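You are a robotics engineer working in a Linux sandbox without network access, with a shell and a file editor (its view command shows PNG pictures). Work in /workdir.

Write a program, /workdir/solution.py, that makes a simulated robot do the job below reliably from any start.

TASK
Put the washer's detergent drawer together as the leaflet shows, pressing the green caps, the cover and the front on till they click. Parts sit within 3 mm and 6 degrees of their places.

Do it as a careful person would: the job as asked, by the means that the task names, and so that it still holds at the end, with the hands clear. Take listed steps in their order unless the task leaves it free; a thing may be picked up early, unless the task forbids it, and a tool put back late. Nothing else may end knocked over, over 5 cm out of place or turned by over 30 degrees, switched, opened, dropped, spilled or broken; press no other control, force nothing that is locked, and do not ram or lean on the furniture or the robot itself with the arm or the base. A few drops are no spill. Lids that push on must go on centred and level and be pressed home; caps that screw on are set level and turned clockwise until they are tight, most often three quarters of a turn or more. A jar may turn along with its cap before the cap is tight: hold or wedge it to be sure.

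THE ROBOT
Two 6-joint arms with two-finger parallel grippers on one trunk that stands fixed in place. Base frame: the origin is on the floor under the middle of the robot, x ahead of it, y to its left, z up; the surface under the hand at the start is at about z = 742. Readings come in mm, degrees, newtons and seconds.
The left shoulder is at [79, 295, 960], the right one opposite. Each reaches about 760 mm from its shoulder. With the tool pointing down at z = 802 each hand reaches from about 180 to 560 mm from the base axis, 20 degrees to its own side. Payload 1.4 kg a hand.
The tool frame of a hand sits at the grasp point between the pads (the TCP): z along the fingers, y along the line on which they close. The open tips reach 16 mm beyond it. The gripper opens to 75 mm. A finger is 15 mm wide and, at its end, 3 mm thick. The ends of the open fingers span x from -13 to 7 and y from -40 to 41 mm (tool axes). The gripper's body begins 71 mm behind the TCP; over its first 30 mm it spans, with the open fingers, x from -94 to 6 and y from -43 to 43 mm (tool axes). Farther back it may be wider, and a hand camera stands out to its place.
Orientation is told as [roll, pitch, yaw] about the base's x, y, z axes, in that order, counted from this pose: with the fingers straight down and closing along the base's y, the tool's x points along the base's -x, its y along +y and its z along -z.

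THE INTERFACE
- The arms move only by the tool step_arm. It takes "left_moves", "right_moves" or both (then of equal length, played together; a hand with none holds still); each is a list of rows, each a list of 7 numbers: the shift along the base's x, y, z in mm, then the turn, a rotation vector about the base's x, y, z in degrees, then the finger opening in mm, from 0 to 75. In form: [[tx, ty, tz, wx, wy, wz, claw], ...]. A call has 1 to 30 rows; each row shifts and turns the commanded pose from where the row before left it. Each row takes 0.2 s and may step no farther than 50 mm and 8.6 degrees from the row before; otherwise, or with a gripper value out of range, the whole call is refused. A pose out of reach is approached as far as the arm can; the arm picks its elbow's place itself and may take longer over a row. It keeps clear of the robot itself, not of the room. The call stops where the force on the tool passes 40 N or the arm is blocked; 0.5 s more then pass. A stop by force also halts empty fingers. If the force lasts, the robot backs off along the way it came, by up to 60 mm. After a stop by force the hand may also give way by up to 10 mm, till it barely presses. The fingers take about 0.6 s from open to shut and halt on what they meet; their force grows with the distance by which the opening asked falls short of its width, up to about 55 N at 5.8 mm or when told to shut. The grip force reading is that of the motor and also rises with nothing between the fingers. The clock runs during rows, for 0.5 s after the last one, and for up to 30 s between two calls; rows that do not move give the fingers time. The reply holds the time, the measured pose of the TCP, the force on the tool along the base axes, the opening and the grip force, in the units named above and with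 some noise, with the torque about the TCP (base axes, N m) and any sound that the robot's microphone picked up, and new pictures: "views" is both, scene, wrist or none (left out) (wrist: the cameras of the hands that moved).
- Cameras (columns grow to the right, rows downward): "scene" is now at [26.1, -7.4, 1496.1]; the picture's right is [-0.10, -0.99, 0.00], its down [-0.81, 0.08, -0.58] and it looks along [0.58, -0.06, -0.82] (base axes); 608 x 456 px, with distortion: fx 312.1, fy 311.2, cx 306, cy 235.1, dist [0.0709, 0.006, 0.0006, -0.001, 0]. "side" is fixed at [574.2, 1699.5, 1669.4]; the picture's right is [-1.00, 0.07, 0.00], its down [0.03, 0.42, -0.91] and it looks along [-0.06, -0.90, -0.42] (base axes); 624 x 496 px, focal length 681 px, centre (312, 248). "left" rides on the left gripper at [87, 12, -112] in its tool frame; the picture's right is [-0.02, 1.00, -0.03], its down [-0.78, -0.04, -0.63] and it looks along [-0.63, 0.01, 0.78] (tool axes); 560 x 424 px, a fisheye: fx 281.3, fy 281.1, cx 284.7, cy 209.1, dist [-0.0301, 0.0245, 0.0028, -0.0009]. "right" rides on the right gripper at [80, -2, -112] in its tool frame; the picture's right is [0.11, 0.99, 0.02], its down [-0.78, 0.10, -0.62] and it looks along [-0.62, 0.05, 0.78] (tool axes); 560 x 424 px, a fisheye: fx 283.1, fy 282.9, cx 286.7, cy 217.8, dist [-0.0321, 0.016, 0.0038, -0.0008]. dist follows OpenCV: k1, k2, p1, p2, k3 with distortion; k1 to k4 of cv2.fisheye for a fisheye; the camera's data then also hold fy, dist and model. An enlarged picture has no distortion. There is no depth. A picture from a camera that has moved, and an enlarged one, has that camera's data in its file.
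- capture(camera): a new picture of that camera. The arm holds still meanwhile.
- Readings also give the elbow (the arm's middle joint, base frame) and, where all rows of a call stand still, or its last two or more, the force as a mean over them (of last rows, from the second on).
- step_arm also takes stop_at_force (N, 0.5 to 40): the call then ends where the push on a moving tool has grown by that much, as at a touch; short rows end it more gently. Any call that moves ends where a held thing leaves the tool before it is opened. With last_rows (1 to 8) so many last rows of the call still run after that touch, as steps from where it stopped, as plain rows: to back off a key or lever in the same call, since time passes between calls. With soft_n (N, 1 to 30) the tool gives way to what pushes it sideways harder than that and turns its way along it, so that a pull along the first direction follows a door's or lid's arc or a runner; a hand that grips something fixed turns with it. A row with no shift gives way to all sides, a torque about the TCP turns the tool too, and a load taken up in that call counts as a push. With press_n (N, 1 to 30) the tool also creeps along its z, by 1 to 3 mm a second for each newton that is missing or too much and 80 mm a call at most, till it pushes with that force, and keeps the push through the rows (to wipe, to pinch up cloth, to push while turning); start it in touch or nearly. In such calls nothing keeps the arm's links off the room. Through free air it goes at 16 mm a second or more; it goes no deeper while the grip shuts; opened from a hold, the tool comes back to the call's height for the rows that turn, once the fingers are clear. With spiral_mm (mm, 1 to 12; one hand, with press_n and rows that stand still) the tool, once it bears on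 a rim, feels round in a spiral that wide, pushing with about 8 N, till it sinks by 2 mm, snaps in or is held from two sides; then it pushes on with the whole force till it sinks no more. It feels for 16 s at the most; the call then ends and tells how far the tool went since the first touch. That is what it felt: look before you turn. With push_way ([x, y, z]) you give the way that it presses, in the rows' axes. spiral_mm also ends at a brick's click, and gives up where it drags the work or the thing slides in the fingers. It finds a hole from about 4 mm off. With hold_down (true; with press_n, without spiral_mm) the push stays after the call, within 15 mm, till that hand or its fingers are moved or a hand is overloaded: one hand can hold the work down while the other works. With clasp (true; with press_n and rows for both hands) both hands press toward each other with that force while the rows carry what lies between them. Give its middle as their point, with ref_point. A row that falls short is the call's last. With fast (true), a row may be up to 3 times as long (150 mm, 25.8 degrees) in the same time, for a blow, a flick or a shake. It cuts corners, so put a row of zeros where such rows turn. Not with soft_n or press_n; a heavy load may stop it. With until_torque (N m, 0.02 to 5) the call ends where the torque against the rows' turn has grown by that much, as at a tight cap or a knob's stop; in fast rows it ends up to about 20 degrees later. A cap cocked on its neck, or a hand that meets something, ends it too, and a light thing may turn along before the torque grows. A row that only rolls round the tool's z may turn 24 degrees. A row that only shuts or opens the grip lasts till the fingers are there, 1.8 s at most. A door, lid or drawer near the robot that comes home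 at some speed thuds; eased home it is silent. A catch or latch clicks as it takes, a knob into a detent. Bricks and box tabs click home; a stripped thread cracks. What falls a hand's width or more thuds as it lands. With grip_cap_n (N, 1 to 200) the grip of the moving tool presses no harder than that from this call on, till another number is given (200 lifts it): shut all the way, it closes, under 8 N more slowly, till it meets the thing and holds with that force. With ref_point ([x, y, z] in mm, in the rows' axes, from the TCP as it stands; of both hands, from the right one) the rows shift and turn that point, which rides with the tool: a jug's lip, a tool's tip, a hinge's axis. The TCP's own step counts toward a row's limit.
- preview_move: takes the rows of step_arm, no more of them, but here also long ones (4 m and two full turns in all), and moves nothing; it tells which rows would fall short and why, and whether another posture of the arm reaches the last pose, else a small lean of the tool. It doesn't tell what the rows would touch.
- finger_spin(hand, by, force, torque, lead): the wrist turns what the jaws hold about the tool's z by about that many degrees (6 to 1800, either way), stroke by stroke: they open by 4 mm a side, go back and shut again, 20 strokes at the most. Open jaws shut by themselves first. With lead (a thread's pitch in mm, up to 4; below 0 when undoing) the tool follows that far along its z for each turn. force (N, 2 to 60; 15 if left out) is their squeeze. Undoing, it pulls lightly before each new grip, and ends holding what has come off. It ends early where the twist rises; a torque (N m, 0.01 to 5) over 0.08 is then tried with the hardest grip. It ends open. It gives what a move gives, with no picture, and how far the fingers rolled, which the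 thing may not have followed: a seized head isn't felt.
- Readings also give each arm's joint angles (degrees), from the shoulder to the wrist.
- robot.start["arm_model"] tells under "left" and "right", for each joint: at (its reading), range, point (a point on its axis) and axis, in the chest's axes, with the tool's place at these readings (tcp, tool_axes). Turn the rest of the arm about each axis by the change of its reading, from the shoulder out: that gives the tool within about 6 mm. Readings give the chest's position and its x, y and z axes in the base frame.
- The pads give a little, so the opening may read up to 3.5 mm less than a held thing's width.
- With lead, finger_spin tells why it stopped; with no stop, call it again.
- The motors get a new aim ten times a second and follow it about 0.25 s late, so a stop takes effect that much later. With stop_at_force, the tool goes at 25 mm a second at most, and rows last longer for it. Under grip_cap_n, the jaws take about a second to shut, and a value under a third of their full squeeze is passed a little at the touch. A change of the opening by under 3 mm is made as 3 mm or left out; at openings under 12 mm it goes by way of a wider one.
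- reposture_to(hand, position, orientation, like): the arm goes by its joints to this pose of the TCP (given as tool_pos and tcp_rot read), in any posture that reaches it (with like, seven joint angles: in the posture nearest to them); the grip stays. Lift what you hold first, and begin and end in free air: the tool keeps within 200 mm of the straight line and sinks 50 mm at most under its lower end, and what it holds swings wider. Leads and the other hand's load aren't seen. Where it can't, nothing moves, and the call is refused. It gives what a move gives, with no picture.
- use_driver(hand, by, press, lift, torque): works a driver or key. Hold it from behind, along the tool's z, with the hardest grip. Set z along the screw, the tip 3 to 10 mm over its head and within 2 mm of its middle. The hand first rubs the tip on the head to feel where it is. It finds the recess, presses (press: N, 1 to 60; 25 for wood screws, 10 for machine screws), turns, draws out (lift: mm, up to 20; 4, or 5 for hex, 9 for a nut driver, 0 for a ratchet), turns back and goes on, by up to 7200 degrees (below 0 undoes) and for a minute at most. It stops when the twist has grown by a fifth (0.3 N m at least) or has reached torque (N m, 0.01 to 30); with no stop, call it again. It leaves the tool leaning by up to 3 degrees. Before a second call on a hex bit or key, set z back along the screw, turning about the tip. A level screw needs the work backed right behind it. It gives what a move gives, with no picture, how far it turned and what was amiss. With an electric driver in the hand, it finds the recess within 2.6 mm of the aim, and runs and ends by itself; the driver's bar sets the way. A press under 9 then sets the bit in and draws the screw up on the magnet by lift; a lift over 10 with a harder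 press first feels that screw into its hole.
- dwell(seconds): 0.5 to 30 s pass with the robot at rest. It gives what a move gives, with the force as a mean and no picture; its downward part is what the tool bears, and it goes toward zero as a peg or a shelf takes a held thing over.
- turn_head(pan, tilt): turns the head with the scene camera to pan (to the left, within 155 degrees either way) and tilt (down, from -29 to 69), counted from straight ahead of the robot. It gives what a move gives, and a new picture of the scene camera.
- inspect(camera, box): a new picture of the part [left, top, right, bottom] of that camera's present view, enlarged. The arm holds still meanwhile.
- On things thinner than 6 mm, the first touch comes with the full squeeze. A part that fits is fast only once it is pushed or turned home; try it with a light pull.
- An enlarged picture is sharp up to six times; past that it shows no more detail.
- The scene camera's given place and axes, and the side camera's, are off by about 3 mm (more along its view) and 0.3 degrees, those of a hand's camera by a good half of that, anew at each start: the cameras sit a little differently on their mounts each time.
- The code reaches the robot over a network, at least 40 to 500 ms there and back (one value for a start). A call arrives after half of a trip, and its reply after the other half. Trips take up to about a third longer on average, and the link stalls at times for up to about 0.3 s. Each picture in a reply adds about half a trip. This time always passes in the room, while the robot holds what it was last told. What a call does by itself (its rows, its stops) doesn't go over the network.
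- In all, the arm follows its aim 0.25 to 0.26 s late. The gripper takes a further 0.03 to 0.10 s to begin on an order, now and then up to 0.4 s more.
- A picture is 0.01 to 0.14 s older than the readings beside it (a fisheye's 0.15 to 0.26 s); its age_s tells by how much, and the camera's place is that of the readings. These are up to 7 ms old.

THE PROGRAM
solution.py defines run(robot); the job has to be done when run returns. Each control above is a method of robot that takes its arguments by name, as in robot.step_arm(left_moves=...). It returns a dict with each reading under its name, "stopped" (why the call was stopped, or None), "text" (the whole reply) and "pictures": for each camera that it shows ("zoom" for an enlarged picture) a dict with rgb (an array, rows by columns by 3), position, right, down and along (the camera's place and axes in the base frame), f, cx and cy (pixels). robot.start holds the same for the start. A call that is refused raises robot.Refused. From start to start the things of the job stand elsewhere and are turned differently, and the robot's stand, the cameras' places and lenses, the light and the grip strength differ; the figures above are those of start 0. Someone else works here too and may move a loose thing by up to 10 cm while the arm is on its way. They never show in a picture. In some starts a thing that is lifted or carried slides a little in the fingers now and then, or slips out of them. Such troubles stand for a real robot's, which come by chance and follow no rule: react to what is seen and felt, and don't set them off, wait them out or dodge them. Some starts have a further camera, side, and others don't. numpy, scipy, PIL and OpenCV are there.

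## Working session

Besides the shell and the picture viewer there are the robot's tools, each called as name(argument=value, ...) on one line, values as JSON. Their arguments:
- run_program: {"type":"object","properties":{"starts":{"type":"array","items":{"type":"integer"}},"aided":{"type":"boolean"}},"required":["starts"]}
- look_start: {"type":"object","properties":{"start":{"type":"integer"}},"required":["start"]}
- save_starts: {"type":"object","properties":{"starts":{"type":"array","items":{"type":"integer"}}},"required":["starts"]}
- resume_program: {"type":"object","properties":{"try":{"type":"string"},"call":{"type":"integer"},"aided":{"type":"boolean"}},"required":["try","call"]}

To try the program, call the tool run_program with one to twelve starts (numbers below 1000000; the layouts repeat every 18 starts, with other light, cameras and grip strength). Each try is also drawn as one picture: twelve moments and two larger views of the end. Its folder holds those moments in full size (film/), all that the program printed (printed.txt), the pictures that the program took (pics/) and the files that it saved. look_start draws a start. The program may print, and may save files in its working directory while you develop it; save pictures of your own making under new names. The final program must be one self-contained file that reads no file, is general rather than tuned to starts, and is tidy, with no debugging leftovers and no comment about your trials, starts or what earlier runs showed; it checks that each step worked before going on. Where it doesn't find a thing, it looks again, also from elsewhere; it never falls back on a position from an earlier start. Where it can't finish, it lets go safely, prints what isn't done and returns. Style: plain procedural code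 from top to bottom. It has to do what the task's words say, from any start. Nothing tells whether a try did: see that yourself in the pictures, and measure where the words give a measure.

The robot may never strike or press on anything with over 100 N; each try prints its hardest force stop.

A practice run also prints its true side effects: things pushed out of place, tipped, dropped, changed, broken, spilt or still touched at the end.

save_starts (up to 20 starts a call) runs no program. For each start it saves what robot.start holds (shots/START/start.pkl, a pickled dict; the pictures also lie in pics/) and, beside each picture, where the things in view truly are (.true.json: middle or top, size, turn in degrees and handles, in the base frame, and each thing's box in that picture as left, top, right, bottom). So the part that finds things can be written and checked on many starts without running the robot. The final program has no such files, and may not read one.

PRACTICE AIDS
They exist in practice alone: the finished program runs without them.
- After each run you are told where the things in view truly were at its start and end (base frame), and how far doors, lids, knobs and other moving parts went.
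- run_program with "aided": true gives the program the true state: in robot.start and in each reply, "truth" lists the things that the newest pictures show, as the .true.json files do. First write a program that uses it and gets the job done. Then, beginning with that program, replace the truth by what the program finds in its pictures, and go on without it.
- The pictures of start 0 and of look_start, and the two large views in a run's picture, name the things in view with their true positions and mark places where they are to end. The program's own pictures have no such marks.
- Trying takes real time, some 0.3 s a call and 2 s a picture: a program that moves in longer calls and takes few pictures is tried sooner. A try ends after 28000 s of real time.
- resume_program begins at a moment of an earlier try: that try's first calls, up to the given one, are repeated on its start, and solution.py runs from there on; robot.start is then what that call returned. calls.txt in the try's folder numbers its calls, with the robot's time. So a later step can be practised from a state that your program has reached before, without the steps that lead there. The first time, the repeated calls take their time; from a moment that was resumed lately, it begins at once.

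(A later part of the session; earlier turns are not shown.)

```bash
cd /workdir && ls && ls src dev && cat src/a_geo.py src/b_models.py
```

```text
dev
mont.py
pics
runs
shots
solution.py
src
start0
dev:
c1.py
c2.py
c3.py
cal.py
data.py
e1.py
e2.py
geo.py
models.py
par.json
scales.npy
views_blue.pkl
views_cap.pkl
views_cover.pkl
views_fingers.pkl
views_front.pkl
views_gate.pkl
views_shell.pkl
views_sieve.pkl
views_yellow.pkl
vis.py

src:
a_geo.py
b_models.py
c_vision.py
d_arm.py
e_look.py
"""Put the washer's detergent drawer together.

Every part has a small solid model whose edges are fitted to enlarged pictures.
The shell is first set where both arms reach it. Then, in the leaflet's order, one
hand brings each part while the other hand's camera watches from the side.
Lengths are in mm, angles in degrees, and poses are 4 x 4 matrices.
"""
from functools import lru_cache
from itertools import product
from types import SimpleNamespace

import cv2
import numpy as np
from scipy.spatial import ConvexHull
from scipy.spatial.transform import Rotation

HANDS = ("left", "right")
OTHER = {"left": "right", "right": "left"}
DOWN = np.diag([-1.0, 1.0, -1.0])
S = SimpleNamespace()  # all that is known during one run


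class Setback(Exception):
    """A step did not work out and has to be tried anew."""


# ---------------------------------------------------------------- poses

def rot(vector):
    return cv2.Rodrigues(np.radians(np.asarray(vector, float)))[0]


def pose(position=(0, 0, 0), axes=np.eye(3)):
    T = np.eye(4)
    T[:3, :3], T[:3, 3] = axes, position
    return T


def turned(yaw, position=(0, 0, 0)):
    return pose(position, rot([0, 0, yaw]))


def inv(T):
    return pose(-T[:3, :3].T @ T[:3, 3], T[:3, :3].T)


def apply(T, points):
    return np.asarray(points, float) @ T[:3, :3].T + T[:3, 3]


def diff(A, B):
    """The shift and the rotation vector that take pose B to pose A."""
    turn = Rotation.from_matrix(A[:3, :3] @ B[:3, :3].T).as_rotvec(degrees=True)
    return np.r_[A[:3, 3] - B[:3, 3], turn]


def nudge(T, change):
    return pose(T[:3, 3] + change[:3], rot(change[3:6]) @ T[:3, :3])


def raised(T, height):
    return pose((0, 0, height)) @ T


def size(vector):
    return float(np.linalg.norm(vector))


def unit(vectors):
    return vectors / (np.linalg.norm(vectors, axis=-1, keepdims=True) + 1e-12)


def spread(shift, turn):
    """A pose's covariance from its standard deviations (one or three each)."""
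    return np.diag(np.r_[np.ones(3) * shift, np.ones(3) * turn] ** 2)


# ---------------------------------------------------------------- shapes
# A shape is a list of convex solids, each given by its corners. A part's origin is the
# middle of its foot; when it is in its place, its y axis points to the drawer's back.

def box(xs, ys, zs):
    return np.array(list(product(xs, ys, zs)), float)


def bevelled(xs, ys, zs, bevel):
    x, y, z = [(min(v) + bevel, max(v) - bevel) for v in (xs, ys, zs)]
    return np.vstack([box(xs, y, z), box(x, ys, z), box(x, y, zs)])


def plate(half_outline, ys):
    return np.vstack([box((-x, x), ys, [z]) for x, z in half_outline])


def lathe(x, y, profile, sides=24):
    a = np.arange(sides) * 2 * np.pi / sides
    return np.vstack([np.c_[x + r * np.cos(a), y + r * np.sin(a), 0 * a + z] for r, z in profile])


def tube(half_x, half_y, radius, section, steps):
    """A wall of the given cross-section round a rectangle with rounded corners."""
    cuts = []
    for k, (sx, sy) in enumerate(((1, 1), (-1, 1), (-1, -1), (1, -1))):
        for a in np.pi / 2 * (k + np.arange(steps + (half_x > radius)) / steps):
            cuts.append([(sx * (half_x - radius) + (radius + out) * np.cos(a),
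                          sy * (half_y - radius) + (radius + out) * np.sin(a), z) for out, z in section])
    return [np.array(cuts[i - 1] + cuts[i]) for i in range(len(cuts))]


def shell_shape():
    solids = [box((-57, 57), (-88, 91), (0, 3)), plate([(64, 0), (64, 46), (61.7, 50)], (-91, -88)),
              box((-57, 57), (88, 91), (0, 34)), box((-57, 57), (30, 33), (0, 34)),
              box((4, 7), (30, 91), (0, 34)), lathe(0, -60, [(3.85, 2), (3.85, 22.6), (3.05, 24.1)])]
    for s in (-1, 1):
        solids += [box((54 * s, 57 * s), (-88, 28), (0, 50)), box((54 * s, 57 * s), (28, 91), (0, 34))]
        for k in (-1, 1):
            solids.append(np.vstack([box((49 * s, 54 * s), (1.9 * k - 30, 5 * k - 30), (2, 43)),
                                     box((49 * s, 54 * s), (3.9 * k - 30, 5 * k - 30), [47])]))
    return solids


def cup_shape(half_x):
    section = [(-1.1, 0), (-0.2, 1.3), (0, 45.6), (-0.4, 46), (-1.5, 46), (-1.9, 45.6), (-2.1, 0)]
    return tube(half_x, 27.1, 4, section, 3) + [box((1.8 - half_x, half_x - 1.8), (-25.3, 25.3), (1, 2)),
                                                lathe(0, 10, [(3.8, 1), (3.8, 38.1), (3.2, 40.1)])]


def cap_shape():
    return [lathe(0, 0, [(7.3, 0), (7.4, 0.8), (7.4, 53.6), (6.6, 55.6)], 32)]


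def sieve_shape():
    return tube(23.1, 23.1, 23.1, [(0, 0), (0, 11.8), (-2.8, 11.8), (-2.8, 0)], 10) + [
        lathe(0, 0, [(22, 0), (22, 2)]), lathe(0, 0, [(7.55, 1), (7.55, 57.8), (6.65, 60)], 32)]


def gate_shape():
    return [plate([(51, 0), (53.5, 3), (53.5, 43.9)], (-1.5, 1.5)), plate([(20, 43.9), (16, 61.9)], (-1.5, 1.5))]


def cover_shape():
    """Its holes are drawn as very thin solids on the top."""
    solids = [box((-57, 57), (-30.6, 30.6), (0, 10.6)), bevelled((0.8, 5.2), (-17.7, 17.7), (8, 26.6), 0.6)]
    for x in (-25, 30.5):
        solids += [lathe(x, 10, [(8.75, 10.6), (8.75, 10.65)]), box((x - 14.7, x + 14.7), (-21.8, -8.2), (10.6, 10.65))]
    return solids


def front_shape():
    return [bevelled((-71, 71), (-2.9, 5.1), (0, 66), 1.3), bevelled((-30, 30), (-11.9, -1), (38, 46), 1.3),
            box((-70, 70), (4, 11.9), (50, 54)), box((58, 70), (4, 11.9), (0, 54)), box((-70, -58), (4, 11.9), (0, 54))]


def hand_shape(opening):
    """Fingers, gripper body, wrist and camera, in the tool frame."""
    sections = [(16, -5.2, 5.6, -0.1, 2.5), (0, -19.5, 6.2, 0, 4.8), (-15, -32, 6.5, 0.8, 8),
                (-30, -44.6, 6.7, 1.5, 14.3), (-45, -58, 6.3, 2.5, 21.4), (-62, -94, 6.3, 3, 35), (-78, -94, 6.3, 3, 35)]
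    solids = [box((-94, 6), (-44, 44), (-101, -71)), lathe(-44, 0, [(33, -101), (40, -230)], 8),
              box((70, 100), (-18, 22), (-130, -100)), box((-20, 75), (-4, 10), (-123, -111))]
    for s in (-1, 1):
        cuts = [box((x0, x1), (s * (opening / 2 + y0), s * (opening / 2 + y1)), [z]) for z, x0, x1, y0, y1 in sections]
        solids += [np.vstack(pair) for pair in zip(cuts, cuts[1:])]
    return solids


def distance_to(model, points):
    """How far each point lies outside the model (below zero: inside)."""
    heights = points @ model.planes[:, :3].T + model.planes[:, 3]
    return np.maximum.reduceat(heights, model.first, axis=1).min(1)


def build(solids, step=2.0):
    """A model: the solids' face planes, and points along their outer edges.

    A row of its edges holds a point, the edge's direction, the normals of the two faces,
    a weight, and -1 at a hole or else 1."""
    planes, first, rows = [], [], []
    for corners in solids:
        hull = ConvexHull(corners)
        first.append(sum(map(len, planes)))
        planes.append(np.unique(hull.equations.round(6), axis=0))
        solid = 1 if np.ptp(corners[:, 2]) > 0.1 else -1
        for (face, k), neighbour in np.ndenumerate(hull.neighbors):
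            n1, n2 = hull.equations[[face, neighbour], :3]
            if neighbour > face and n1 @ n2 < 0.9999:
                a, b = corners[np.delete(hull.simplices[face], k)]
                count = max(1, round(size(b - a) / step))
                rest = np.r_[unit(b - a), n1, n2, min(1, size(b - a) / step), solid]
                rows.append(np.c_[a + np.outer(np.arange(count) + 0.5, b - a) / count, np.tile(rest, (count, 1))])
    edges = np.vstack(rows)
    model = SimpleNamespace(planes=np.vstack(planes), first=np.array(first), corners=np.vstack(solids))
    points, n1, n2 = edges[:, :3], edges[:, 6:9], edges[:, 9:12]
    cosine = np.sum(n1 * n2, 1, keepdims=True)
    probes = [0.02 * unit(a - cosine * b) - 0.001 * b for a, b in ((n1, n2), (n2, n1))]
    model.edges = edges[np.all([distance_to(model, points + s * p) > 0 for p in probes for s in (1, -1)], 0)]
    cloud = np.vstack([model.corners, points])
    model.cloud = cloud[np.unique(np.round(cloud / 7), axis=0, return_index=True)[1]]
    model.bounds = np.array([model.corners.min(0), model.corners.max(0)])
    return model


@lru_cache(None)
def hand_model(opening, with_camera=True):
    solids = hand_shape(opening)
    model = build(solids if with_camera else solids[:2] + solids[4:])
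    model.edges = model.edges[model.edges[:, 2] > -42]
    return model


# ---------------------------------------------------------------- parts
# hue: the range of its colour (None: white or grey); turns: the turns about z that leave it alike;
# twins: turns that look nearly alike; hand: the hand that fits it; on, seat: what it goes on, and
# where; entry: how far above the seat it first meets that; clicks: it has to be pressed home;
# holds: for each way to grip it the middle of the pads, the axis on which they close, its width
# there, and how far the fingers may lean sideways.

def part(shape, hue, holds, turns=(0,), twins=(), hand=None, on="shell", seat=None, entry=0, clicks=False):
    return SimpleNamespace(model=build(shape), hue=hue, holds=holds, turns=turns, twins=twins,
                           hand=hand, on=on, seat=seat, entry=entry, clicks=clicks)


ROUND = tuple(range(0, 360, 15))
PARTS = {
    "shell": part(shell_shape(), None, twins=(180,),
                  holds=[((55.5, 0, 32), 0, 3, 5), ((-55.5, 0, 32), 0, 3, 5), ((-24, 31.5, 20), 1, 3, 5)]),
    "softener cup": part(cup_shape(28.6), (180, 250), twins=(90, 180, 270), hand="left", seat=(-25, 60.5, 3), entry=31,
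                         holds=[((0, 0, 40), 1, 54.2, 5), ((0, 0, 38), 0, 57.2, 5)]),
    "bleach cup": part(cup_shape(23.1), (30, 80), twins=(90, 180, 270), hand="left", seat=(30.5, 60.5, 3), entry=31,
                       holds=[((0, 0, 40), 1, 54.2, 5), ((0, 0, 38), 0, 46.2, 5)]),
    "first cap": part(cap_shape(), (85, 160), turns=ROUND, hand="left", on="softener cup", seat=(0, 10, 6), entry=34,
                      clicks=True, holds=[((0, 0, 46), 1, 15, 5)]),
    "second cap": part(cap_shape(), (85, 160), turns=ROUND, hand="left", on="bleach cup", seat=(0, 10, 6), entry=34,
                       clicks=True, holds=[((0, 0, 46), 1, 15, 5)]),
    "cover": part(cover_shape(), None, twins=(180,), hand="right", seat=(0, 60.5, 41.4), entry=16, clicks=True,
                  holds=[((3, 0, 19.5), 0, 4.6, 5)]),
    "sieve": part(sieve_shape(), (-30, 22), turns=ROUND, hand="left", seat=(0, -60, 3), entry=21,
                  holds=[((0, 0, 49), 1, 15, 5)]),
    "gate": part(gate_shape(), (140, 205), turns=(0, 180), hand="right", seat=(0, -30, 3), entry=47,
                 holds=[((0, 0, 50), 1, 3, 25)]),
    "front": part(front_shape(), None, twins=(180,), hand="right", seat=(0, -96.5, 0), entry=50, clicks=True,
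                  holds=[((0, 1.1, 61.5), 1, 8, 30)]),
}
STEPS = list(PARTS)[1:]
```

```bash
cd /workdir && cat src/c_vision.py
```

```text
# ---------------------------------------------------------------- fitting a model to a picture
# A body is (model, its pose in the camera's frame, scale). A change of a body has seven
# numbers: shift, rotation vector, and growth in percent.

def camera_pose(picture):
    u, _, v = np.linalg.svd(np.array([picture["right"], picture["down"], picture["along"]], float).T)
    return pose(picture["position"], u @ v)


def pixels(picture, points):
    """Where points of the camera's frame appear in its picture."""
    points = np.atleast_2d(points)
    x, y = points[:, :2].T / np.maximum(points[:, 2], 1e-3)
    k = picture.get("dist")
    if picture.get("model") == "fisheye":
        r = np.hypot(x, y) + 1e-12
        t = np.arctan(r)
        gain = t * np.polyval([k[3], k[2], k[1], k[0], 1], t * t) / r
        x, y = x * gain, y * gain
    elif k is not None:
        r = x * x + y * y
        gain = np.polyval([k[4], k[1], k[0], 1], r) + 2 * k[2] * y + 2 * k[3] * x
        x, y = x * gain + k[3] * r, y * gain + k[2] * r
    return np.stack([picture["f"] * x + picture["cx"], picture.get("fy", picture["f"]) * y + picture["cy"]], 1)


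def features(picture):
    """Brightness and two colour differences, on a roughly logarithmic scale."""
    if "features" not in picture:
        light = np.log(cv2.GaussianBlur(np.asarray(picture["rgb"], np.float32), (0, 0), 0.7) + 60)
        picture["features"] = light @ np.float32([[1 / 3, 1, 0.5], [1 / 3, -1, 0.5], [1 / 3, 0, -1]])
    return picture["features"]


def hidden(body, points):
    """Which points of the camera's frame the body hides."""
    model, M, scale = body
    back = inv(M)
    at_point = (apply(back, points) / scale @ model.planes[:, :3].T + model.planes[:, 3]).astype(np.float32)
    fall = at_point - (model.planes[:, :3] @ back[:3, 3] / scale + model.planes[:, 3]).astype(np.float32)
    fall[np.abs(fall) < 1e-6] = 1e-6
    crossing = at_point / fall
    enters = np.maximum.reduceat(np.where(fall > 0, crossing, 0), model.first, axis=1)
    leaves = np.minimum.reduceat(np.where(fall < 0, crossing, 1), model.first, axis=1)
    return (np.minimum(leaves, 1) - np.maximum(enters, 0)).max(1) * np.linalg.norm(points, axis=1) > 0.02


def visible_edges(picture, body, others=(), most=900):
    """The body's edges that show in the picture, their points, and which of them are outlines."""
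    model, M, scale = body
    edges = model.edges
    sight = inv(M)[:3, 3] / scale - edges[:, :3]
    n1, n2 = edges[:, 6:9], edges[:, 9:12]
    faces1, faces2 = np.sum(sight * n1, 1) > 0, np.sum(sight * n2, 1) > 0
    outline = faces1 != faces2
    points = apply(M, edges[:, :3] * scale)
    uv = pixels(picture, points)
    inside = (points[:, 2] > 10) & np.all((uv > 3) & (uv < np.array(picture["rgb"].shape[1::-1]) - 4), 1)
    keep = np.flatnonzero(inside & (outline | faces1 & (np.sum(n1 * n2, 1) < 0.65)))
    keep = keep[::len(keep) // most + 1]
    for blocker in (body, *others):
        keep = keep[~hidden(blocker, points[keep])]
    return edges[keep], points[keep], outline[keep]


def project_edges(picture, points, directions):
    """Edge points in the picture, their normals there, and how a shift moves them along these."""
    uv = pixels(picture, points)
    slope = np.stack([(pixels(picture, points + axis * 0.01) - uv) * 100 for axis in np.eye(3)], 2)
    normal = unit(np.einsum("nij,nj->ni", slope, directions))[:, ::-1] * [-1, 1]
    return uv, normal, np.einsum("ni,nij->nj", normal, slope)


def scan_edges(picture, body, others, reach):
    """Seek steps of colour across each visible edge, up to reach pixels to either side."""
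    edges, points, outline = visible_edges(picture, body, others, 900 if reach < 8 else 450)
    if len(edges) < 12:
        return None
    M = body[1]
    uv, normal, gain = project_edges(picture, points, edges[:, 3:6] @ M[:3, :3].T)
    offsets = np.arange(-reach - 1, reach + 1.01, 0.5)
    line = uv[:, None] - 0.5 + normal[:, None] * offsets[:, None]
    along = (normal[:, ::-1] * [1, -1])[:, None]
    colour = np.mean([cv2.remap(features(picture), (line + k * along).astype(np.float32), None, cv2.INTER_CUBIC,
                                borderMode=cv2.BORDER_REPLICATE) for k in (-1.5, 0, 1.5)], 0)
    steps = colour[:, 2:] - colour[:, :-2]
    height = np.linalg.norm(steps, axis=2)
    a, b, c = height[:, :-2], height[:, 1:-1], height[:, 2:]
    peak = (b > a) & (b >= c)
    # Of two faces that meet, the one that looks more upward is the brighter.
    between = (edges[:, 6:9] - edges[:, 9:12]) @ M[:3, :3].T
    upward = between @ camera_pose(picture)[2, :3]
    brighter = np.sign(np.sum(between * gain, 1) * upward) * (np.abs(upward) > 0.3) * ~outline * edges[:, 13]
    peak &= steps[:, 1:-1, 0] * brighter[:, None] >= 0
    lever = points - M[:3, 3]
    return SimpleNamespace(J=np.c_[gain, np.radians(np.cross(lever, gain)), np.sum(gain * lever, 1) / 100],
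                           offset=offsets[2:-2] + 0.25 * peak * (a - c) / np.minimum(a - 2 * b + c, -1e-9),
                           strength=peak * b * b / (b * b + 0.025 ** 2) * edges[:, 12:13],
                           total=edges[:, 12].sum(), per_mm=np.median(np.linalg.norm(gain, axis=1)))


def match(scan, change, width):
    """Pair each edge with its nearest step: the normal equations and the share of edges found."""
    width = width * np.hypot(1.0, 0.25 * scan.per_mm)
    likely = scan.strength * np.exp(-0.5 * ((scan.offset - (scan.J @ change)[:, None]) / width) ** 2)
    best = np.arange(len(likely)), likely.argmax(1)
    weighted = scan.J.T * likely[best] / (1.5 + (0.4 * scan.per_mm) ** 2)
    return weighted @ scan.J, weighted @ scan.offset[best], likely[best].sum() / scan.total


def sway(scan, doubt):
    """By how many pixels the edges may be off."""
    return np.sqrt(np.mean(np.sum(scan.J @ doubt * scan.J, 1)))


def best_change(scan, doubt):
    """Search by annealed sampling for the change that lays the most edges on steps of colour."""
    J, strength = scan.J.astype(np.float32), scan.strength.astype(np.float32)
    count, length = strength.shape
    firmness, stiffness = np.linalg.inv(doubt), scan.J.T @ scan.J / count
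    changes = S.rng.multivariate_normal(np.zeros(7), doubt, 3000, method="cholesky")
    changes[0] = 0
    for blur in np.geomspace(max(sway(scan, doubt) / 4, 1), 0.7, 9):
        score = np.minimum(cv2.GaussianBlur(strength, (int(blur * 6) * 2 + 1, 1), blur * 2) * blur * 5,
                           cv2.dilate(strength, np.ones((1, int(blur * 4) * 2 + 1))))
        score[:, [0, -1]] = 0
        cells = np.clip((changes.astype(np.float32) @ J.T * 2 + length / 2).astype(np.int32), 0, length - 1)
        merit = score.ravel()[cells + np.arange(count) * length].mean(1) - 0.002 * np.sum(changes @ firmness * changes, 1)
        best = changes[np.argsort(-merit)[:40]]
        scatter = np.linalg.inv(4 * stiffness / blur ** 2 + 4 * firmness)
        changes = np.vstack([best, np.repeat(best, 25, 0)
                             + S.rng.multivariate_normal(np.zeros(7), scatter, 1000, method="cholesky")])
    return best[0]


def fit(picture, body, doubt, others=(), tries=1):
    """Fit a body whose change has the covariance doubt. Gives (share of edges found, body)."""
    model, guess, scale = body
    firmness = np.linalg.inv(doubt)

    def changed(change):
        return model, nudge(guess, change), scale + change[6] / 100

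    best = 0.0, body
    first = scan_edges(picture, body, others, 1)
    for attempt in range(tries if first else 0):
        total = S.rng.multivariate_normal(np.zeros(7), doubt, method="cholesky") * min(attempt, 1)
        for share in (1, 0.1, 0, 0):
            scan = scan_edges(picture, changed(total), others, int(min(70, 5 + 2.5 * sway(first, doubt * share))))
            if scan is None:
                break
            if share:
                total = total + best_change(scan, doubt * share)
                continue
            change = np.zeros(7)
            for width in (1.6, 1.3, 1, 1):
                H, g, found = match(scan, change, width)
                change = np.linalg.solve(H + firmness, g - firmness @ total)
            total = total + change
        else:
            best = max(best, (found, changed(total)), key=lambda result: result[0])
        if best[0] > 0.75:
            break
    return best


def coloured(picture, hue):
    """The pixels that may belong to a part of this hue."""
    hsv = cv2.cvtColor(cv2.GaussianBlur(np.asarray(picture["rgb"], np.float32) / 255, (0, 0), 1), cv2.COLOR_RGB2HSV)
    if hue is None:
        return hsv[..., 1] < 0.33
    return ((hsv[..., 0] - hue[0]) % 360 < hue[1] - hue[0]) & (hsv[..., 1] > 0.33)


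def edge_maps(picture, hue):
    """For eight directions: how strong an edge of this hue lies near each second pixel."""
    gx, gy = (cv2.Sobel(features(picture), cv2.CV_32F, *order) / 8 for order in ((1, 0), (0, 1)))
    steps = np.array([np.sum((gx * np.cos(a) + gy * np.sin(a)) ** 2, 2) for a in np.arange(8) * np.pi / 8], np.float32)
    near = cv2.dilate(coloured(picture, hue).astype(np.uint8), np.ones((3, 3)))
    maps = steps / (steps + 0.035 ** 2) * (steps > 0.85 * steps.max(0)) * near
    return np.array([cv2.GaussianBlur(cv2.dilate(m, np.ones((3, 3))), (0, 0), 0.8)[::2, ::2] for m in maps])


def sweep(picture, name, stances, cells):
    """Slide a part's edges over the picture, in each stance and round each cell (x, y) of the table.

    Gives the best few world poses."""
    model, eye = PARTS[name].model, camera_pose(picture)
    reach = int(16 * picture["f"] / (eye[2, 3] - S.table)) + 1
    maps = np.pad(edge_maps(picture, PARTS[name].hue), ((0, 0), (reach, reach), (reach, reach)))
    windows = np.lib.stride_tricks.sliding_window_view(maps, (2 * reach + 1,) * 2, (1, 2))
    busy = cv2.blur(maps.max(0), (int(size(np.ptp(model.bounds, axis=0)) / 32 * reach),) * 2)[reach:-reach, reach:-reach]
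    hits = []
    for x, y in cells:
        u, v = (pixels(picture, apply(inv(eye), (x, y, S.table + 25)))[0] / 2).astype(int)
        if not (0 <= v < busy.shape[0] and 0 <= u < busy.shape[1] and busy[v, u] > 0.05):
            continue
        for stance in stances:
            T = pose((x, y, 0)) @ stance
            M = inv(eye) @ T
            edges, points, _ = visible_edges(picture, (model, M, S.scale), most=130)
            if len(edges) < 25:
                continue
            uv, normal, _ = project_edges(picture, points, edges[:, 3:6] @ M[:3, :3].T)
            direction = np.round(np.arctan2(normal[:, 1], normal[:, 0]) * 8 / np.pi).astype(int) % 8
            score = windows[direction, (uv[:, 1] / 2).astype(int), (uv[:, 0] / 2).astype(int)].mean(0)
            row, column = np.unravel_index(score.argmax(), score.shape)
            middle = points.mean(0)
            was = eye[:3, :3] @ middle
            now = eye[:3, :3] @ (middle + np.array([column - reach, row - reach, 0]) * 2 * middle[2] / picture["f"])
            hits.append((score.max(), pose(now * was[2] / now[2] - was) @ T))
    chosen = []
    for _, T in sorted(hits, key=lambda hit: -hit[0])[:150]:
        if len(chosen) < 8 and all(size(diff(T, other)) > 14 for other in chosen):
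            chosen.append(T)
    return chosen
```

```bash
cd /workdir && cat src/d_arm.py src/e_look.py
```

```text
# ---------------------------------------------------------------- the arms
# Joint angles here are: swing, shoulder (from upright), elbow (from straight), wrist pitch,
# wrist side tilt and roll. "Motor" poses are as the robot reads them, all others are true poses.

def motor_pose(reply, hand):
    turn = Rotation.from_euler("xyz", reply[hand + "_tcp_rot"], degrees=True).as_matrix()
    return pose(reply[hand + "_tool_pos"], turn @ DOWN)


def new_arm(start, hand):
    model = start["arm_model"][hand]
    point, axis = np.array(model["point"]), np.array(model["axis"])
    wrist = point[5] + axis[5] * (axis[5] @ (point[4] - point[5]))
    return SimpleNamespace(base=np.r_[point[0, :2], point[1, 2]] + start["chest position"],
                           offset=size(point[1, :2] - point[0, :2]),
                           links=(size(point[3] - point[1]), size(point[4] - point[3]), size(wrist - point[4])),
                           tool=np.array(model["tool_axes"]) @ (model["tcp"] - wrist),
                           aim=motor_pose(start, hand), read=motor_pose(start, hand),
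                           claw=75, opening=start[hand + "_opening"], holds=None, sightings=[], weights=None)


def joint_angles(hand, T):
    """The joint angles for a tool pose; beyond reach, those of the stretched arm."""
    arm = S.arms[hand]
    upper, fore, last = arm.links
    wrist = T[:3, 3] - T[:3, :3] @ arm.tool - arm.base
    swing = np.arctan2(wrist[1], wrist[0])
    R = rot([0, 0, -np.degrees(swing)]) @ T[:3, :3]
    pitch = np.arctan2(R[0, 2], R[2, 2]) % (2 * np.pi)
    out = np.hypot(wrist[0], wrist[1]) - arm.offset - last * np.sin(pitch)
    up = wrist[2] - last * np.cos(pitch)
    elbow = np.arccos(np.clip((out ** 2 + up ** 2 - upper ** 2 - fore ** 2) / (2 * upper * fore), -1, 1))
    shoulder = np.arctan2(out, up) - np.arctan2(fore * np.sin(elbow), upper + fore * np.cos(elbow))
    return np.degrees([swing, shoulder, elbow, pitch - shoulder - elbow,
                       -np.arcsin(np.clip(R[1, 2], -1, 1)), np.arctan2(R[1, 0], R[1, 1])])


def joint_room(q):
    """How far the nearest joint is from the end of its useful range."""
    return min(np.min(q - [-120, -60, 18, -70, -80, -114]), np.min([120, 112, 155, 98, 80, 114] - q))


def chain(hand, q):
    """The tool's pose at these joint angles, and how it changes with each of them."""
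    arm = S.arms[hand]
    links = [arm.base, (arm.offset, 0, 0), *[(0, 0, length) for length in arm.links], (0, 0, 0)]
    T, axes, points = np.eye(4), [], []
    for link, axis, angle in zip(links, np.eye(3)[[2, 1, 1, 1, 0, 2]], q):
        T = T @ pose(link, rot(axis * angle))
        axes.append(T[:3, :3] @ axis)
        points.append(T[:3, 3])
    T = T @ pose(arm.tool)
    return T, np.r_[np.radians(np.cross(axes, T[:3, 3] - points)).T, np.transpose(axes)]


def posture(hand, T):
    """What the error of a motor pose depends on: fixed offsets, and sag and play in the joints."""
    q = joint_angles(hand, T)
    J = chain(hand, q)[1]
    fixed = np.hstack([J * [1.2, 1.2, 1.5, 2, 2, 2], np.sqrt(spread(5, 0.4)),
                       np.kron(np.eye(2), T[:3, :3]) @ np.sqrt(spread(2, 0.7))])
    return SimpleNamespace(q=q, fixed=fixed, sag=J * 0.4, play=J @ J.T * 0.15 ** 2 + spread(0.3, 0.05))


def likeness(a, b):
    return a.fixed @ b.fixed.T + a.sag @ b.sag.T * np.exp(-0.5 * np.sum((a.q - b.q) ** 2) / 60 ** 2)


def learn_error(hand, true, doubt):
    """Note where a hand was seen to be. Its reading's error is learnt as a Gaussian process."""
    arm = S.arms[hand]
    new = posture(hand, arm.read)
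    new.error, new.noise = diff(true, arm.read), new.play + doubt
    arm.sightings = [old for old in arm.sightings if size(old.q - new.q) > 4][-40:] + [new]
    arm.weights = np.linalg.inv(np.block([[likeness(a, b) + (a.noise if a is b else 0) for b in arm.sightings]
                                          for a in arm.sightings]))


def reading_error(hand, T):
    """The expected error of a motor pose, and its covariance."""
    arm, here = S.arms[hand], posture(hand, T)
    doubt = likeness(here, here) + here.play
    if not arm.sightings:
        return np.zeros(6), doubt
    shared = np.hstack([likeness(here, old) for old in arm.sightings])
    doubt = doubt - shared @ arm.weights @ shared.T
    last = arm.sightings[-1]
    shared[:, -6:] += last.noise * np.exp(-0.5 * np.sum((here.q - last.q) ** 2) / 25 ** 2)
    return shared @ arm.weights @ np.concatenate([old.error for old in arm.sightings]), (doubt + doubt.T) / 2


def for_motors(hand, T):
    """The motor pose at which the tool truly is at T."""
    return nudge(T, -reading_error(hand, nudge(T, -reading_error(hand, T)[0]))[0])


def where(name):
    """The world pose of a part, a hand or a camera."""
    if name == "world":
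        return np.eye(4)
    parent, relative = S.frames[name]
    return where(parent) @ relative


def attach(name, parent):
    S.frames[name] = parent, inv(where(parent)) @ where(name)


def take_readings(reply):
    for hand, arm in S.arms.items():
        arm.read, arm.opening = motor_pose(reply, hand), reply[hand + "_opening"]
        S.frames[hand] = "world", nudge(arm.read, reading_error(hand, arm.read)[0])
    S.clicks += "click" in reply["text"].lower()


def drive(hand, aims, pace=40, still=1, may_stop=False, **options):
    """Send a hand through these motor poses, by at most pace mm a row."""
    arm, rows = S.arms[hand], []
    for aim in aims:
        change = diff(aim, arm.aim)
        count = int(max(size(change[:3]) / pace, size(change[3:]) / 8)) + 1
        rows += [[*map(float, change / count), float(arm.claw)]] * count
        arm.aim = aim
    rows += [[0, 0, 0, 0, 0, 0, float(arm.claw)]] * still
    for first in range(0, len(rows), 30):
        reply = S.robot.step_arm(**{hand + "_moves": rows[first:first + 30]}, **options)
        take_readings(reply)
        if reply["stopped"]:
            arm.aim = arm.read
            if may_stop:
                break
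            raise Setback(f"the {hand} hand was stopped: {reply['stopped']}")
    return reply


def shift(hand, goal, pace=8, **options):
    """A short straight move. The arm's present lag behind its aim is kept."""
    arm = S.arms[hand]
    return drive(hand, [nudge(arm.aim, diff(for_motors(hand, goal), arm.read))], pace, **options)


def swing_path(hand, start, goal):
    """Poses from start to goal along even joint motion that doesn't dip below the straight line."""
    q0, q1 = joint_angles(hand, start), joint_angles(hand, goal)
    count = int(max(np.abs(q1 - q0).max() / 6, size(diff(goal, start)[:3]) / 28)) + 2
    path = []
    for share in (1 - np.cos(np.linspace(0, np.pi, count + 1)[1:-1])) / 2:
        T = chain(hand, q0 + share * (q1 - q0))[0]
        path.append(raised(T, max(0, start[2, 3] + share * (goal[2, 3] - start[2, 3]) - T[2, 3])))
    return path + [goal]


def load_cloud(hand):
    """Points of a hand and of what it holds, in the tool frame."""
    arm = S.arms[hand]
    clouds = [hand_model(round(arm.opening)).cloud]
    if arm.holds:
        clouds.append(apply(S.frames[arm.holds][1], PARTS[arm.holds].model.cloud * S.scale))
    return np.vstack(clouds)


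def aloft(hand, T, height):
    """T, raised until the hand and its load are at least this high above the table."""
    return raised(T, max(0, S.table + height - apply(T, load_cloud(hand))[:, 2].min()))


def travel(hand, goal, height=95):
    """Rise to this height above the table, swing over, and come down on the goal."""
    arm = S.arms[hand]
    if size(diff(goal, where(hand))) < 7:
        return
    up, over, down = (for_motors(hand, T) for T in (aloft(hand, where(hand), height), aloft(hand, goal, height), goal))
    for aims, pace in (([up], 14), (swing_path(hand, up, over), 45), ([down], 14)):
        if size(diff(aims[-1], arm.aim)) > 6 or aims[-1] is down:
            drive(hand, aims, pace)
    if size(diff(arm.aim, arm.read)) > 25:
        arm.aim = arm.read
        raise Setback(f"the {hand} hand did not arrive")


def set_claw(hand, opening, **options):
    S.arms[hand].claw = min(75, opening)
    return drive(hand, [], still=4, **options)


def park(hand):
    """Take a hand to its own side, out of the scene camera's view of the work."""
    base = S.arms[hand].base
    side = np.sign(base[1])
    travel(hand, turned(60 * side, base + [90, 220 * side, -10]) @ pose(axes=DOWN), 130)


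# ---------------------------------------------------------------- looking

SEEN = 0.5  # the share of a part's edges that must be found in a hand camera's picture
FOUND = 0.66  # and in the scene camera's


def zoom(camera, points, margin=10):
    """An enlarged picture that shows these world points with a margin in mm."""
    lens = S.lenses[camera]
    local = apply(inv(where(camera + " camera")), points)
    uv = pixels(lens, local[local[:, 2] > 10])
    frame = np.array(lens["rgb"].shape[1::-1])
    half = np.ptp(uv, axis=0) / 2 + margin * lens["f"] / np.median(np.linalg.norm(local, axis=1))
    shape = frame / frame[0] if camera == "scene" else np.ones(2)
    half = np.clip(np.max(half / shape), frame[0] / 12, 170) * shape
    middle = np.clip((uv.min(0) + uv.max(0)) / 2, half, frame - half)
    reply = S.robot.inspect(camera=camera, box=[int(v) for v in np.r_[middle - half, middle + half]])
    return dict(reply["pictures"]["zoom"])


def corners_of(name, T=None):
    return apply(where(name) if T is None else T, PARTS[name].model.corners * S.scale)


def middle_of(name, T=None):
    return apply(where(name) if T is None else T, PARTS[name].model.bounds.mean(0) * S.scale)


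def known_parts():
    return [name for name in PARTS if name in S.frames]


def body_in(camera, name):
    M = inv(where(camera + " camera")) @ where(name)
    if name in HANDS:
        return hand_model(round(S.arms[name].opening), name != camera), M, 1.0
    return PARTS[name].model, M, S.scale


def blockers(camera, name):
    """The other bodies that may hide some of this one from the camera."""
    def cone(body):
        middle = apply(body[1], body[0].bounds.mean(0) * body[2])
        ratio = size(np.ptp(body[0].bounds, axis=0)) / 2 / size(middle)
        return unit(middle), np.arcsin(ratio) if ratio < 1 else np.pi

    axis, angle = cone(body_in(camera, name))
    bodies = [body_in(camera, other) for other in (*HANDS, *known_parts()) if other != name]
    return [body for body in bodies if np.arccos(min(1, cone(body)[0] @ axis)) < angle + cone(body)[1]]


def usual_doubt(name):
    """How far a frame may have strayed against its parent since it was last seen."""
    parent = S.frames[name][0]
    if name in HANDS:
        return 2 * reading_error(name, S.arms[name].read)[1]
    if name not in PARTS:
        return spread(0.02, 0.005)
    if parent in HANDS:
        return spread((2.5, 1, 2.5), (2.5, 4, 1.5))
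    if parent == "world":
        return spread((1.5, 1.5, 0.7), (0.3, 0.3, 1))
    return spread((0.5, 0.5, 1), 0.7)


def relation(nodes, a, b):
    """How b's pose in a's frame, and the scale, change with the world poses of the nodes."""
    J = np.zeros((7, 6 * len(nodes) + 1))
    J[6, -1] = 1
    back = where(a)[:3, :3].T
    for name, sign in ((a, -1), (b, 1)):
        if name != "world":
            k = 6 * nodes.index(name)
            J[:6, k:k + 6] = sign * np.kron(np.eye(2), back)
            if name == a:
                J[:3, k + 3:k + 6] = back @ np.radians(np.cross(np.eye(3), where(b)[:3, 3] - where(a)[:3, 3]))
    return J


def adjust(nodes, ties):
    """Move the nodes to agree best with all ties, and give their covariance.

    A tie is (a, b, pose of b in a, scale, H, g): normal equations for a change from that pose."""
    for _ in range(3):
        normal, pull = 0, 0
        for a, b, relative, scale, H, g in ties:
            J = relation(nodes, a, b)
            change = np.r_[diff(inv(where(a)) @ where(b), relative), 100 * (S.scale - scale)]
            normal, pull = normal + J.T @ H @ J, pull + J.T @ (g - H @ change)
        step = np.linalg.solve(normal, pull)
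        moved = {name: nudge(where(name), step[6 * k:6 * k + 6]) for k, name in enumerate(nodes)}
        for name in nodes:
            parent = S.frames[name][0]
            S.frames[name] = parent, inv(moved.get(parent, np.eye(4))) @ moved[name]
        S.scale += step[-1] / 100
    return np.linalg.inv(normal)


def with_growth(doubt, percent=0.001):
    full = np.diag(np.full(7, float(percent) ** 2))
    full[:6, :6] = doubt
    return full


def register(pictures, names, doubts=None, growth=0.001):
    """Fit the named bodies in all pictures at once, and update them and the hands.

    Gives for each the best share of its edges that a picture showed."""
    nodes = []
    for name in [camera + " camera" for camera in pictures] + list(names):
        while name != "world" and name not in nodes:
            nodes.append(name)
            name = S.frames[name][0]
    priors = []
    for name in nodes:
        doubt = with_growth(doubts[name] if name in (doubts or {}) else usual_doubt(name), growth * len(nodes) ** 0.5)
        priors.append((S.frames[name][0], name, S.frames[name][1], S.scale, np.linalg.inv(doubt), np.zeros(7)))
    ties, shares = {}, {}

    def tie(camera, name, body, width):
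        scan = scan_edges(pictures[camera], body, blockers(camera, name), 6)
        if scan:
            H, g, shares[camera, name] = match(scan, np.zeros(7), width)
            ties[camera, name] = camera + " camera", name, body[1], body[2], H, g

    covariance = adjust(nodes, priors)
    for _, name, camera in product(range(len(pictures)), names, pictures):
        if (camera, name) not in ties:
            J = relation(nodes, camera + " camera", name)
            doubt = J @ covariance @ J.T + with_growth(spread(0.7, 0.4))
            found, body = fit(pictures[camera], body_in(camera, name), doubt, blockers(camera, name),
                              int(np.clip(np.trace(doubt[:3, :3]) ** 0.5, 2, 12)))
            if found > SEEN:
                tie(camera, name, body, 1)
                covariance = adjust(nodes, priors + list(ties.values()))
    for width in (1.5, 1, 1):
        for camera, name in list(ties):
            tie(camera, name, body_in(camera, name), width)
        covariance = adjust(nodes, priors + list(ties.values()))
    for hand in {camera for camera, name in ties if camera in HANDS and name in PARTS and S.frames[name][0] != camera}:
        k = 6 * nodes.index(hand)
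        learn_error(hand, where(hand), covariance[k:k + 6, k:k + 6])
    return {name: max(shares.get((camera, name), 0) for camera in pictures) for name in names}


def resting(name, axes, floor):
    """A part with these axes, its middle over the origin and its lowest point at this height."""
    T = pose(axes=axes)
    return pose((*-middle_of(name, T)[:2], floor - corners_of(name, T)[:, 2].min())) @ T


def fit_in_scene(picture, name, T, doubt, growth=0.001):
    """Fit a part near a world pose in a picture of the scene camera: (share found, pose, scale)."""
    eye = where("scene camera")
    back = np.kron(np.eye(2), eye[:3, :3].T)
    others = [body_in("scene", other) for other in known_parts()
              if other != name and size(middle_of(other) - middle_of(name, T)) < 150]
    found, (_, M, scale) = fit(picture, (PARTS[name].model, inv(eye) @ T, S.scale),
                               with_growth(back @ doubt @ back.T, growth), others)
    return found, eye @ M, scale


def confirm(name, T, doubt, growth=0.001):
    """Look closely with the scene camera for a part near T; note its pose if it is there."""
    picture = zoom("scene", corners_of(name, T), 20)
    fits = [fit_in_scene(picture, name, T @ turned(turn), doubt, growth) for turn in (0, 0, *PARTS[name].twins)]
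    found, T, scale = max(fits, key=lambda result: result[0])
    if found > FOUND:
        S.frames[name], S.scale = ("world", T), scale
    return found > FOUND


def survey_pictures():
    """Overlapping enlarged pictures of all the table that the hands can reach."""
    return {y: zoom("scene", box((220, 720), (y - 230, y + 230), [S.table + 20]), 0) for y in (0, 360, -360)}


def search(name, pictures, rise=2.0, growth=0.001):
    """Seek a part all over the table."""
    spec = PARTS[name]
    step = min(12, 700 / size(np.ptp(spec.model.bounds, axis=0)))
    yaws = [0] if spec.turns is ROUND else np.arange(0, 360 / len(spec.turns), step)
    stances = [resting(name, rot([0, 0, yaw]), S.table + 2) for yaw in yaws]
    doubt = spread((rise + 2, rise + 2, rise), (0.3, 0.3, 4))
    taken = [middle_of(other) for other in known_parts() if other not in (name, "shell")]
    fits = []
    for y, picture in pictures.items():
        for T in sweep(picture, name, stances, product(range(230, 740, 60), range(y - 150, y + 151, 60))):
            if all(size(middle_of(name, T) - middle) > 12 for middle in taken):
                fits.append(fit_in_scene(picture, name, T, doubt, growth))
    fits.sort(key=lambda result: -result[0])
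    return any(confirm(name, T, doubt, growth) for found, T, _ in fits[:3] if found > 0.55)


def locate(name, rise=2.0, growth=0.001):
    """Find a loose part with the scene camera: where it was last, or else anywhere."""
    for hand in HANDS:
        park(hand)
    if name in S.frames and confirm(name, where(name), spread((rise + 2, rise + 2, rise), (0.3, 0.3, 3)), growth):
        return
    S.frames.pop(name, None)
    if not search(name, survey_pictures(), rise, growth):
        raise Setback(f"the {name} was not found")


def free_table(without):
    """A function that tells how far points (x, y) lie from anything that isn't bare table."""
    picture = zoom("scene", box((170, 620), (-350, 350), [S.table]), 0)
    xs, ys = np.arange(170, 620, 2), np.arange(-350, 350, 2)
    eye = inv(where("scene camera"))
    grid = pixels(picture, apply(eye, box(xs, ys, [S.table]))).reshape(len(xs), len(ys), 2).astype(np.float32)
    colour = cv2.GaussianBlur(features(picture), (0, 0), 1)
    top = cv2.remap(colour, grid, None, cv2.INTER_LINEAR)
    unlike = top - np.median(top[30:130], (0, 1))
    edge = np.hypot(*(np.linalg.norm(g, axis=2) for g in np.gradient(top, axis=(0, 1))))
    taken = (np.linalg.norm(unlike * [0.4, 1, 1], axis=2) > 0.17) | (edge > 0.07)
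    ignored = np.zeros(colour.shape[:2], np.uint8)
    cv2.fillConvexPoly(ignored, cv2.convexHull(pixels(picture, apply(eye, corners_of(without))).astype(np.int32)), 1)
    taken &= cv2.dilate(cv2.remap(ignored, grid, None, cv2.INTER_NEAREST), np.ones((11, 11))) == 0
    taken[[0, -1]] = taken[:, [0, -1]] = True
    room = 2 * cv2.distanceTransform((~taken).astype(np.uint8), cv2.DIST_L2, 5)

    def room_at(points):
        cells = np.clip((np.atleast_2d(points)[:, :2] - [xs[0], ys[0]]) / 2, 0, np.array(room.shape) - 1).astype(int)
        return room[cells[:, 0], cells[:, 1]].min()

    return room_at
```

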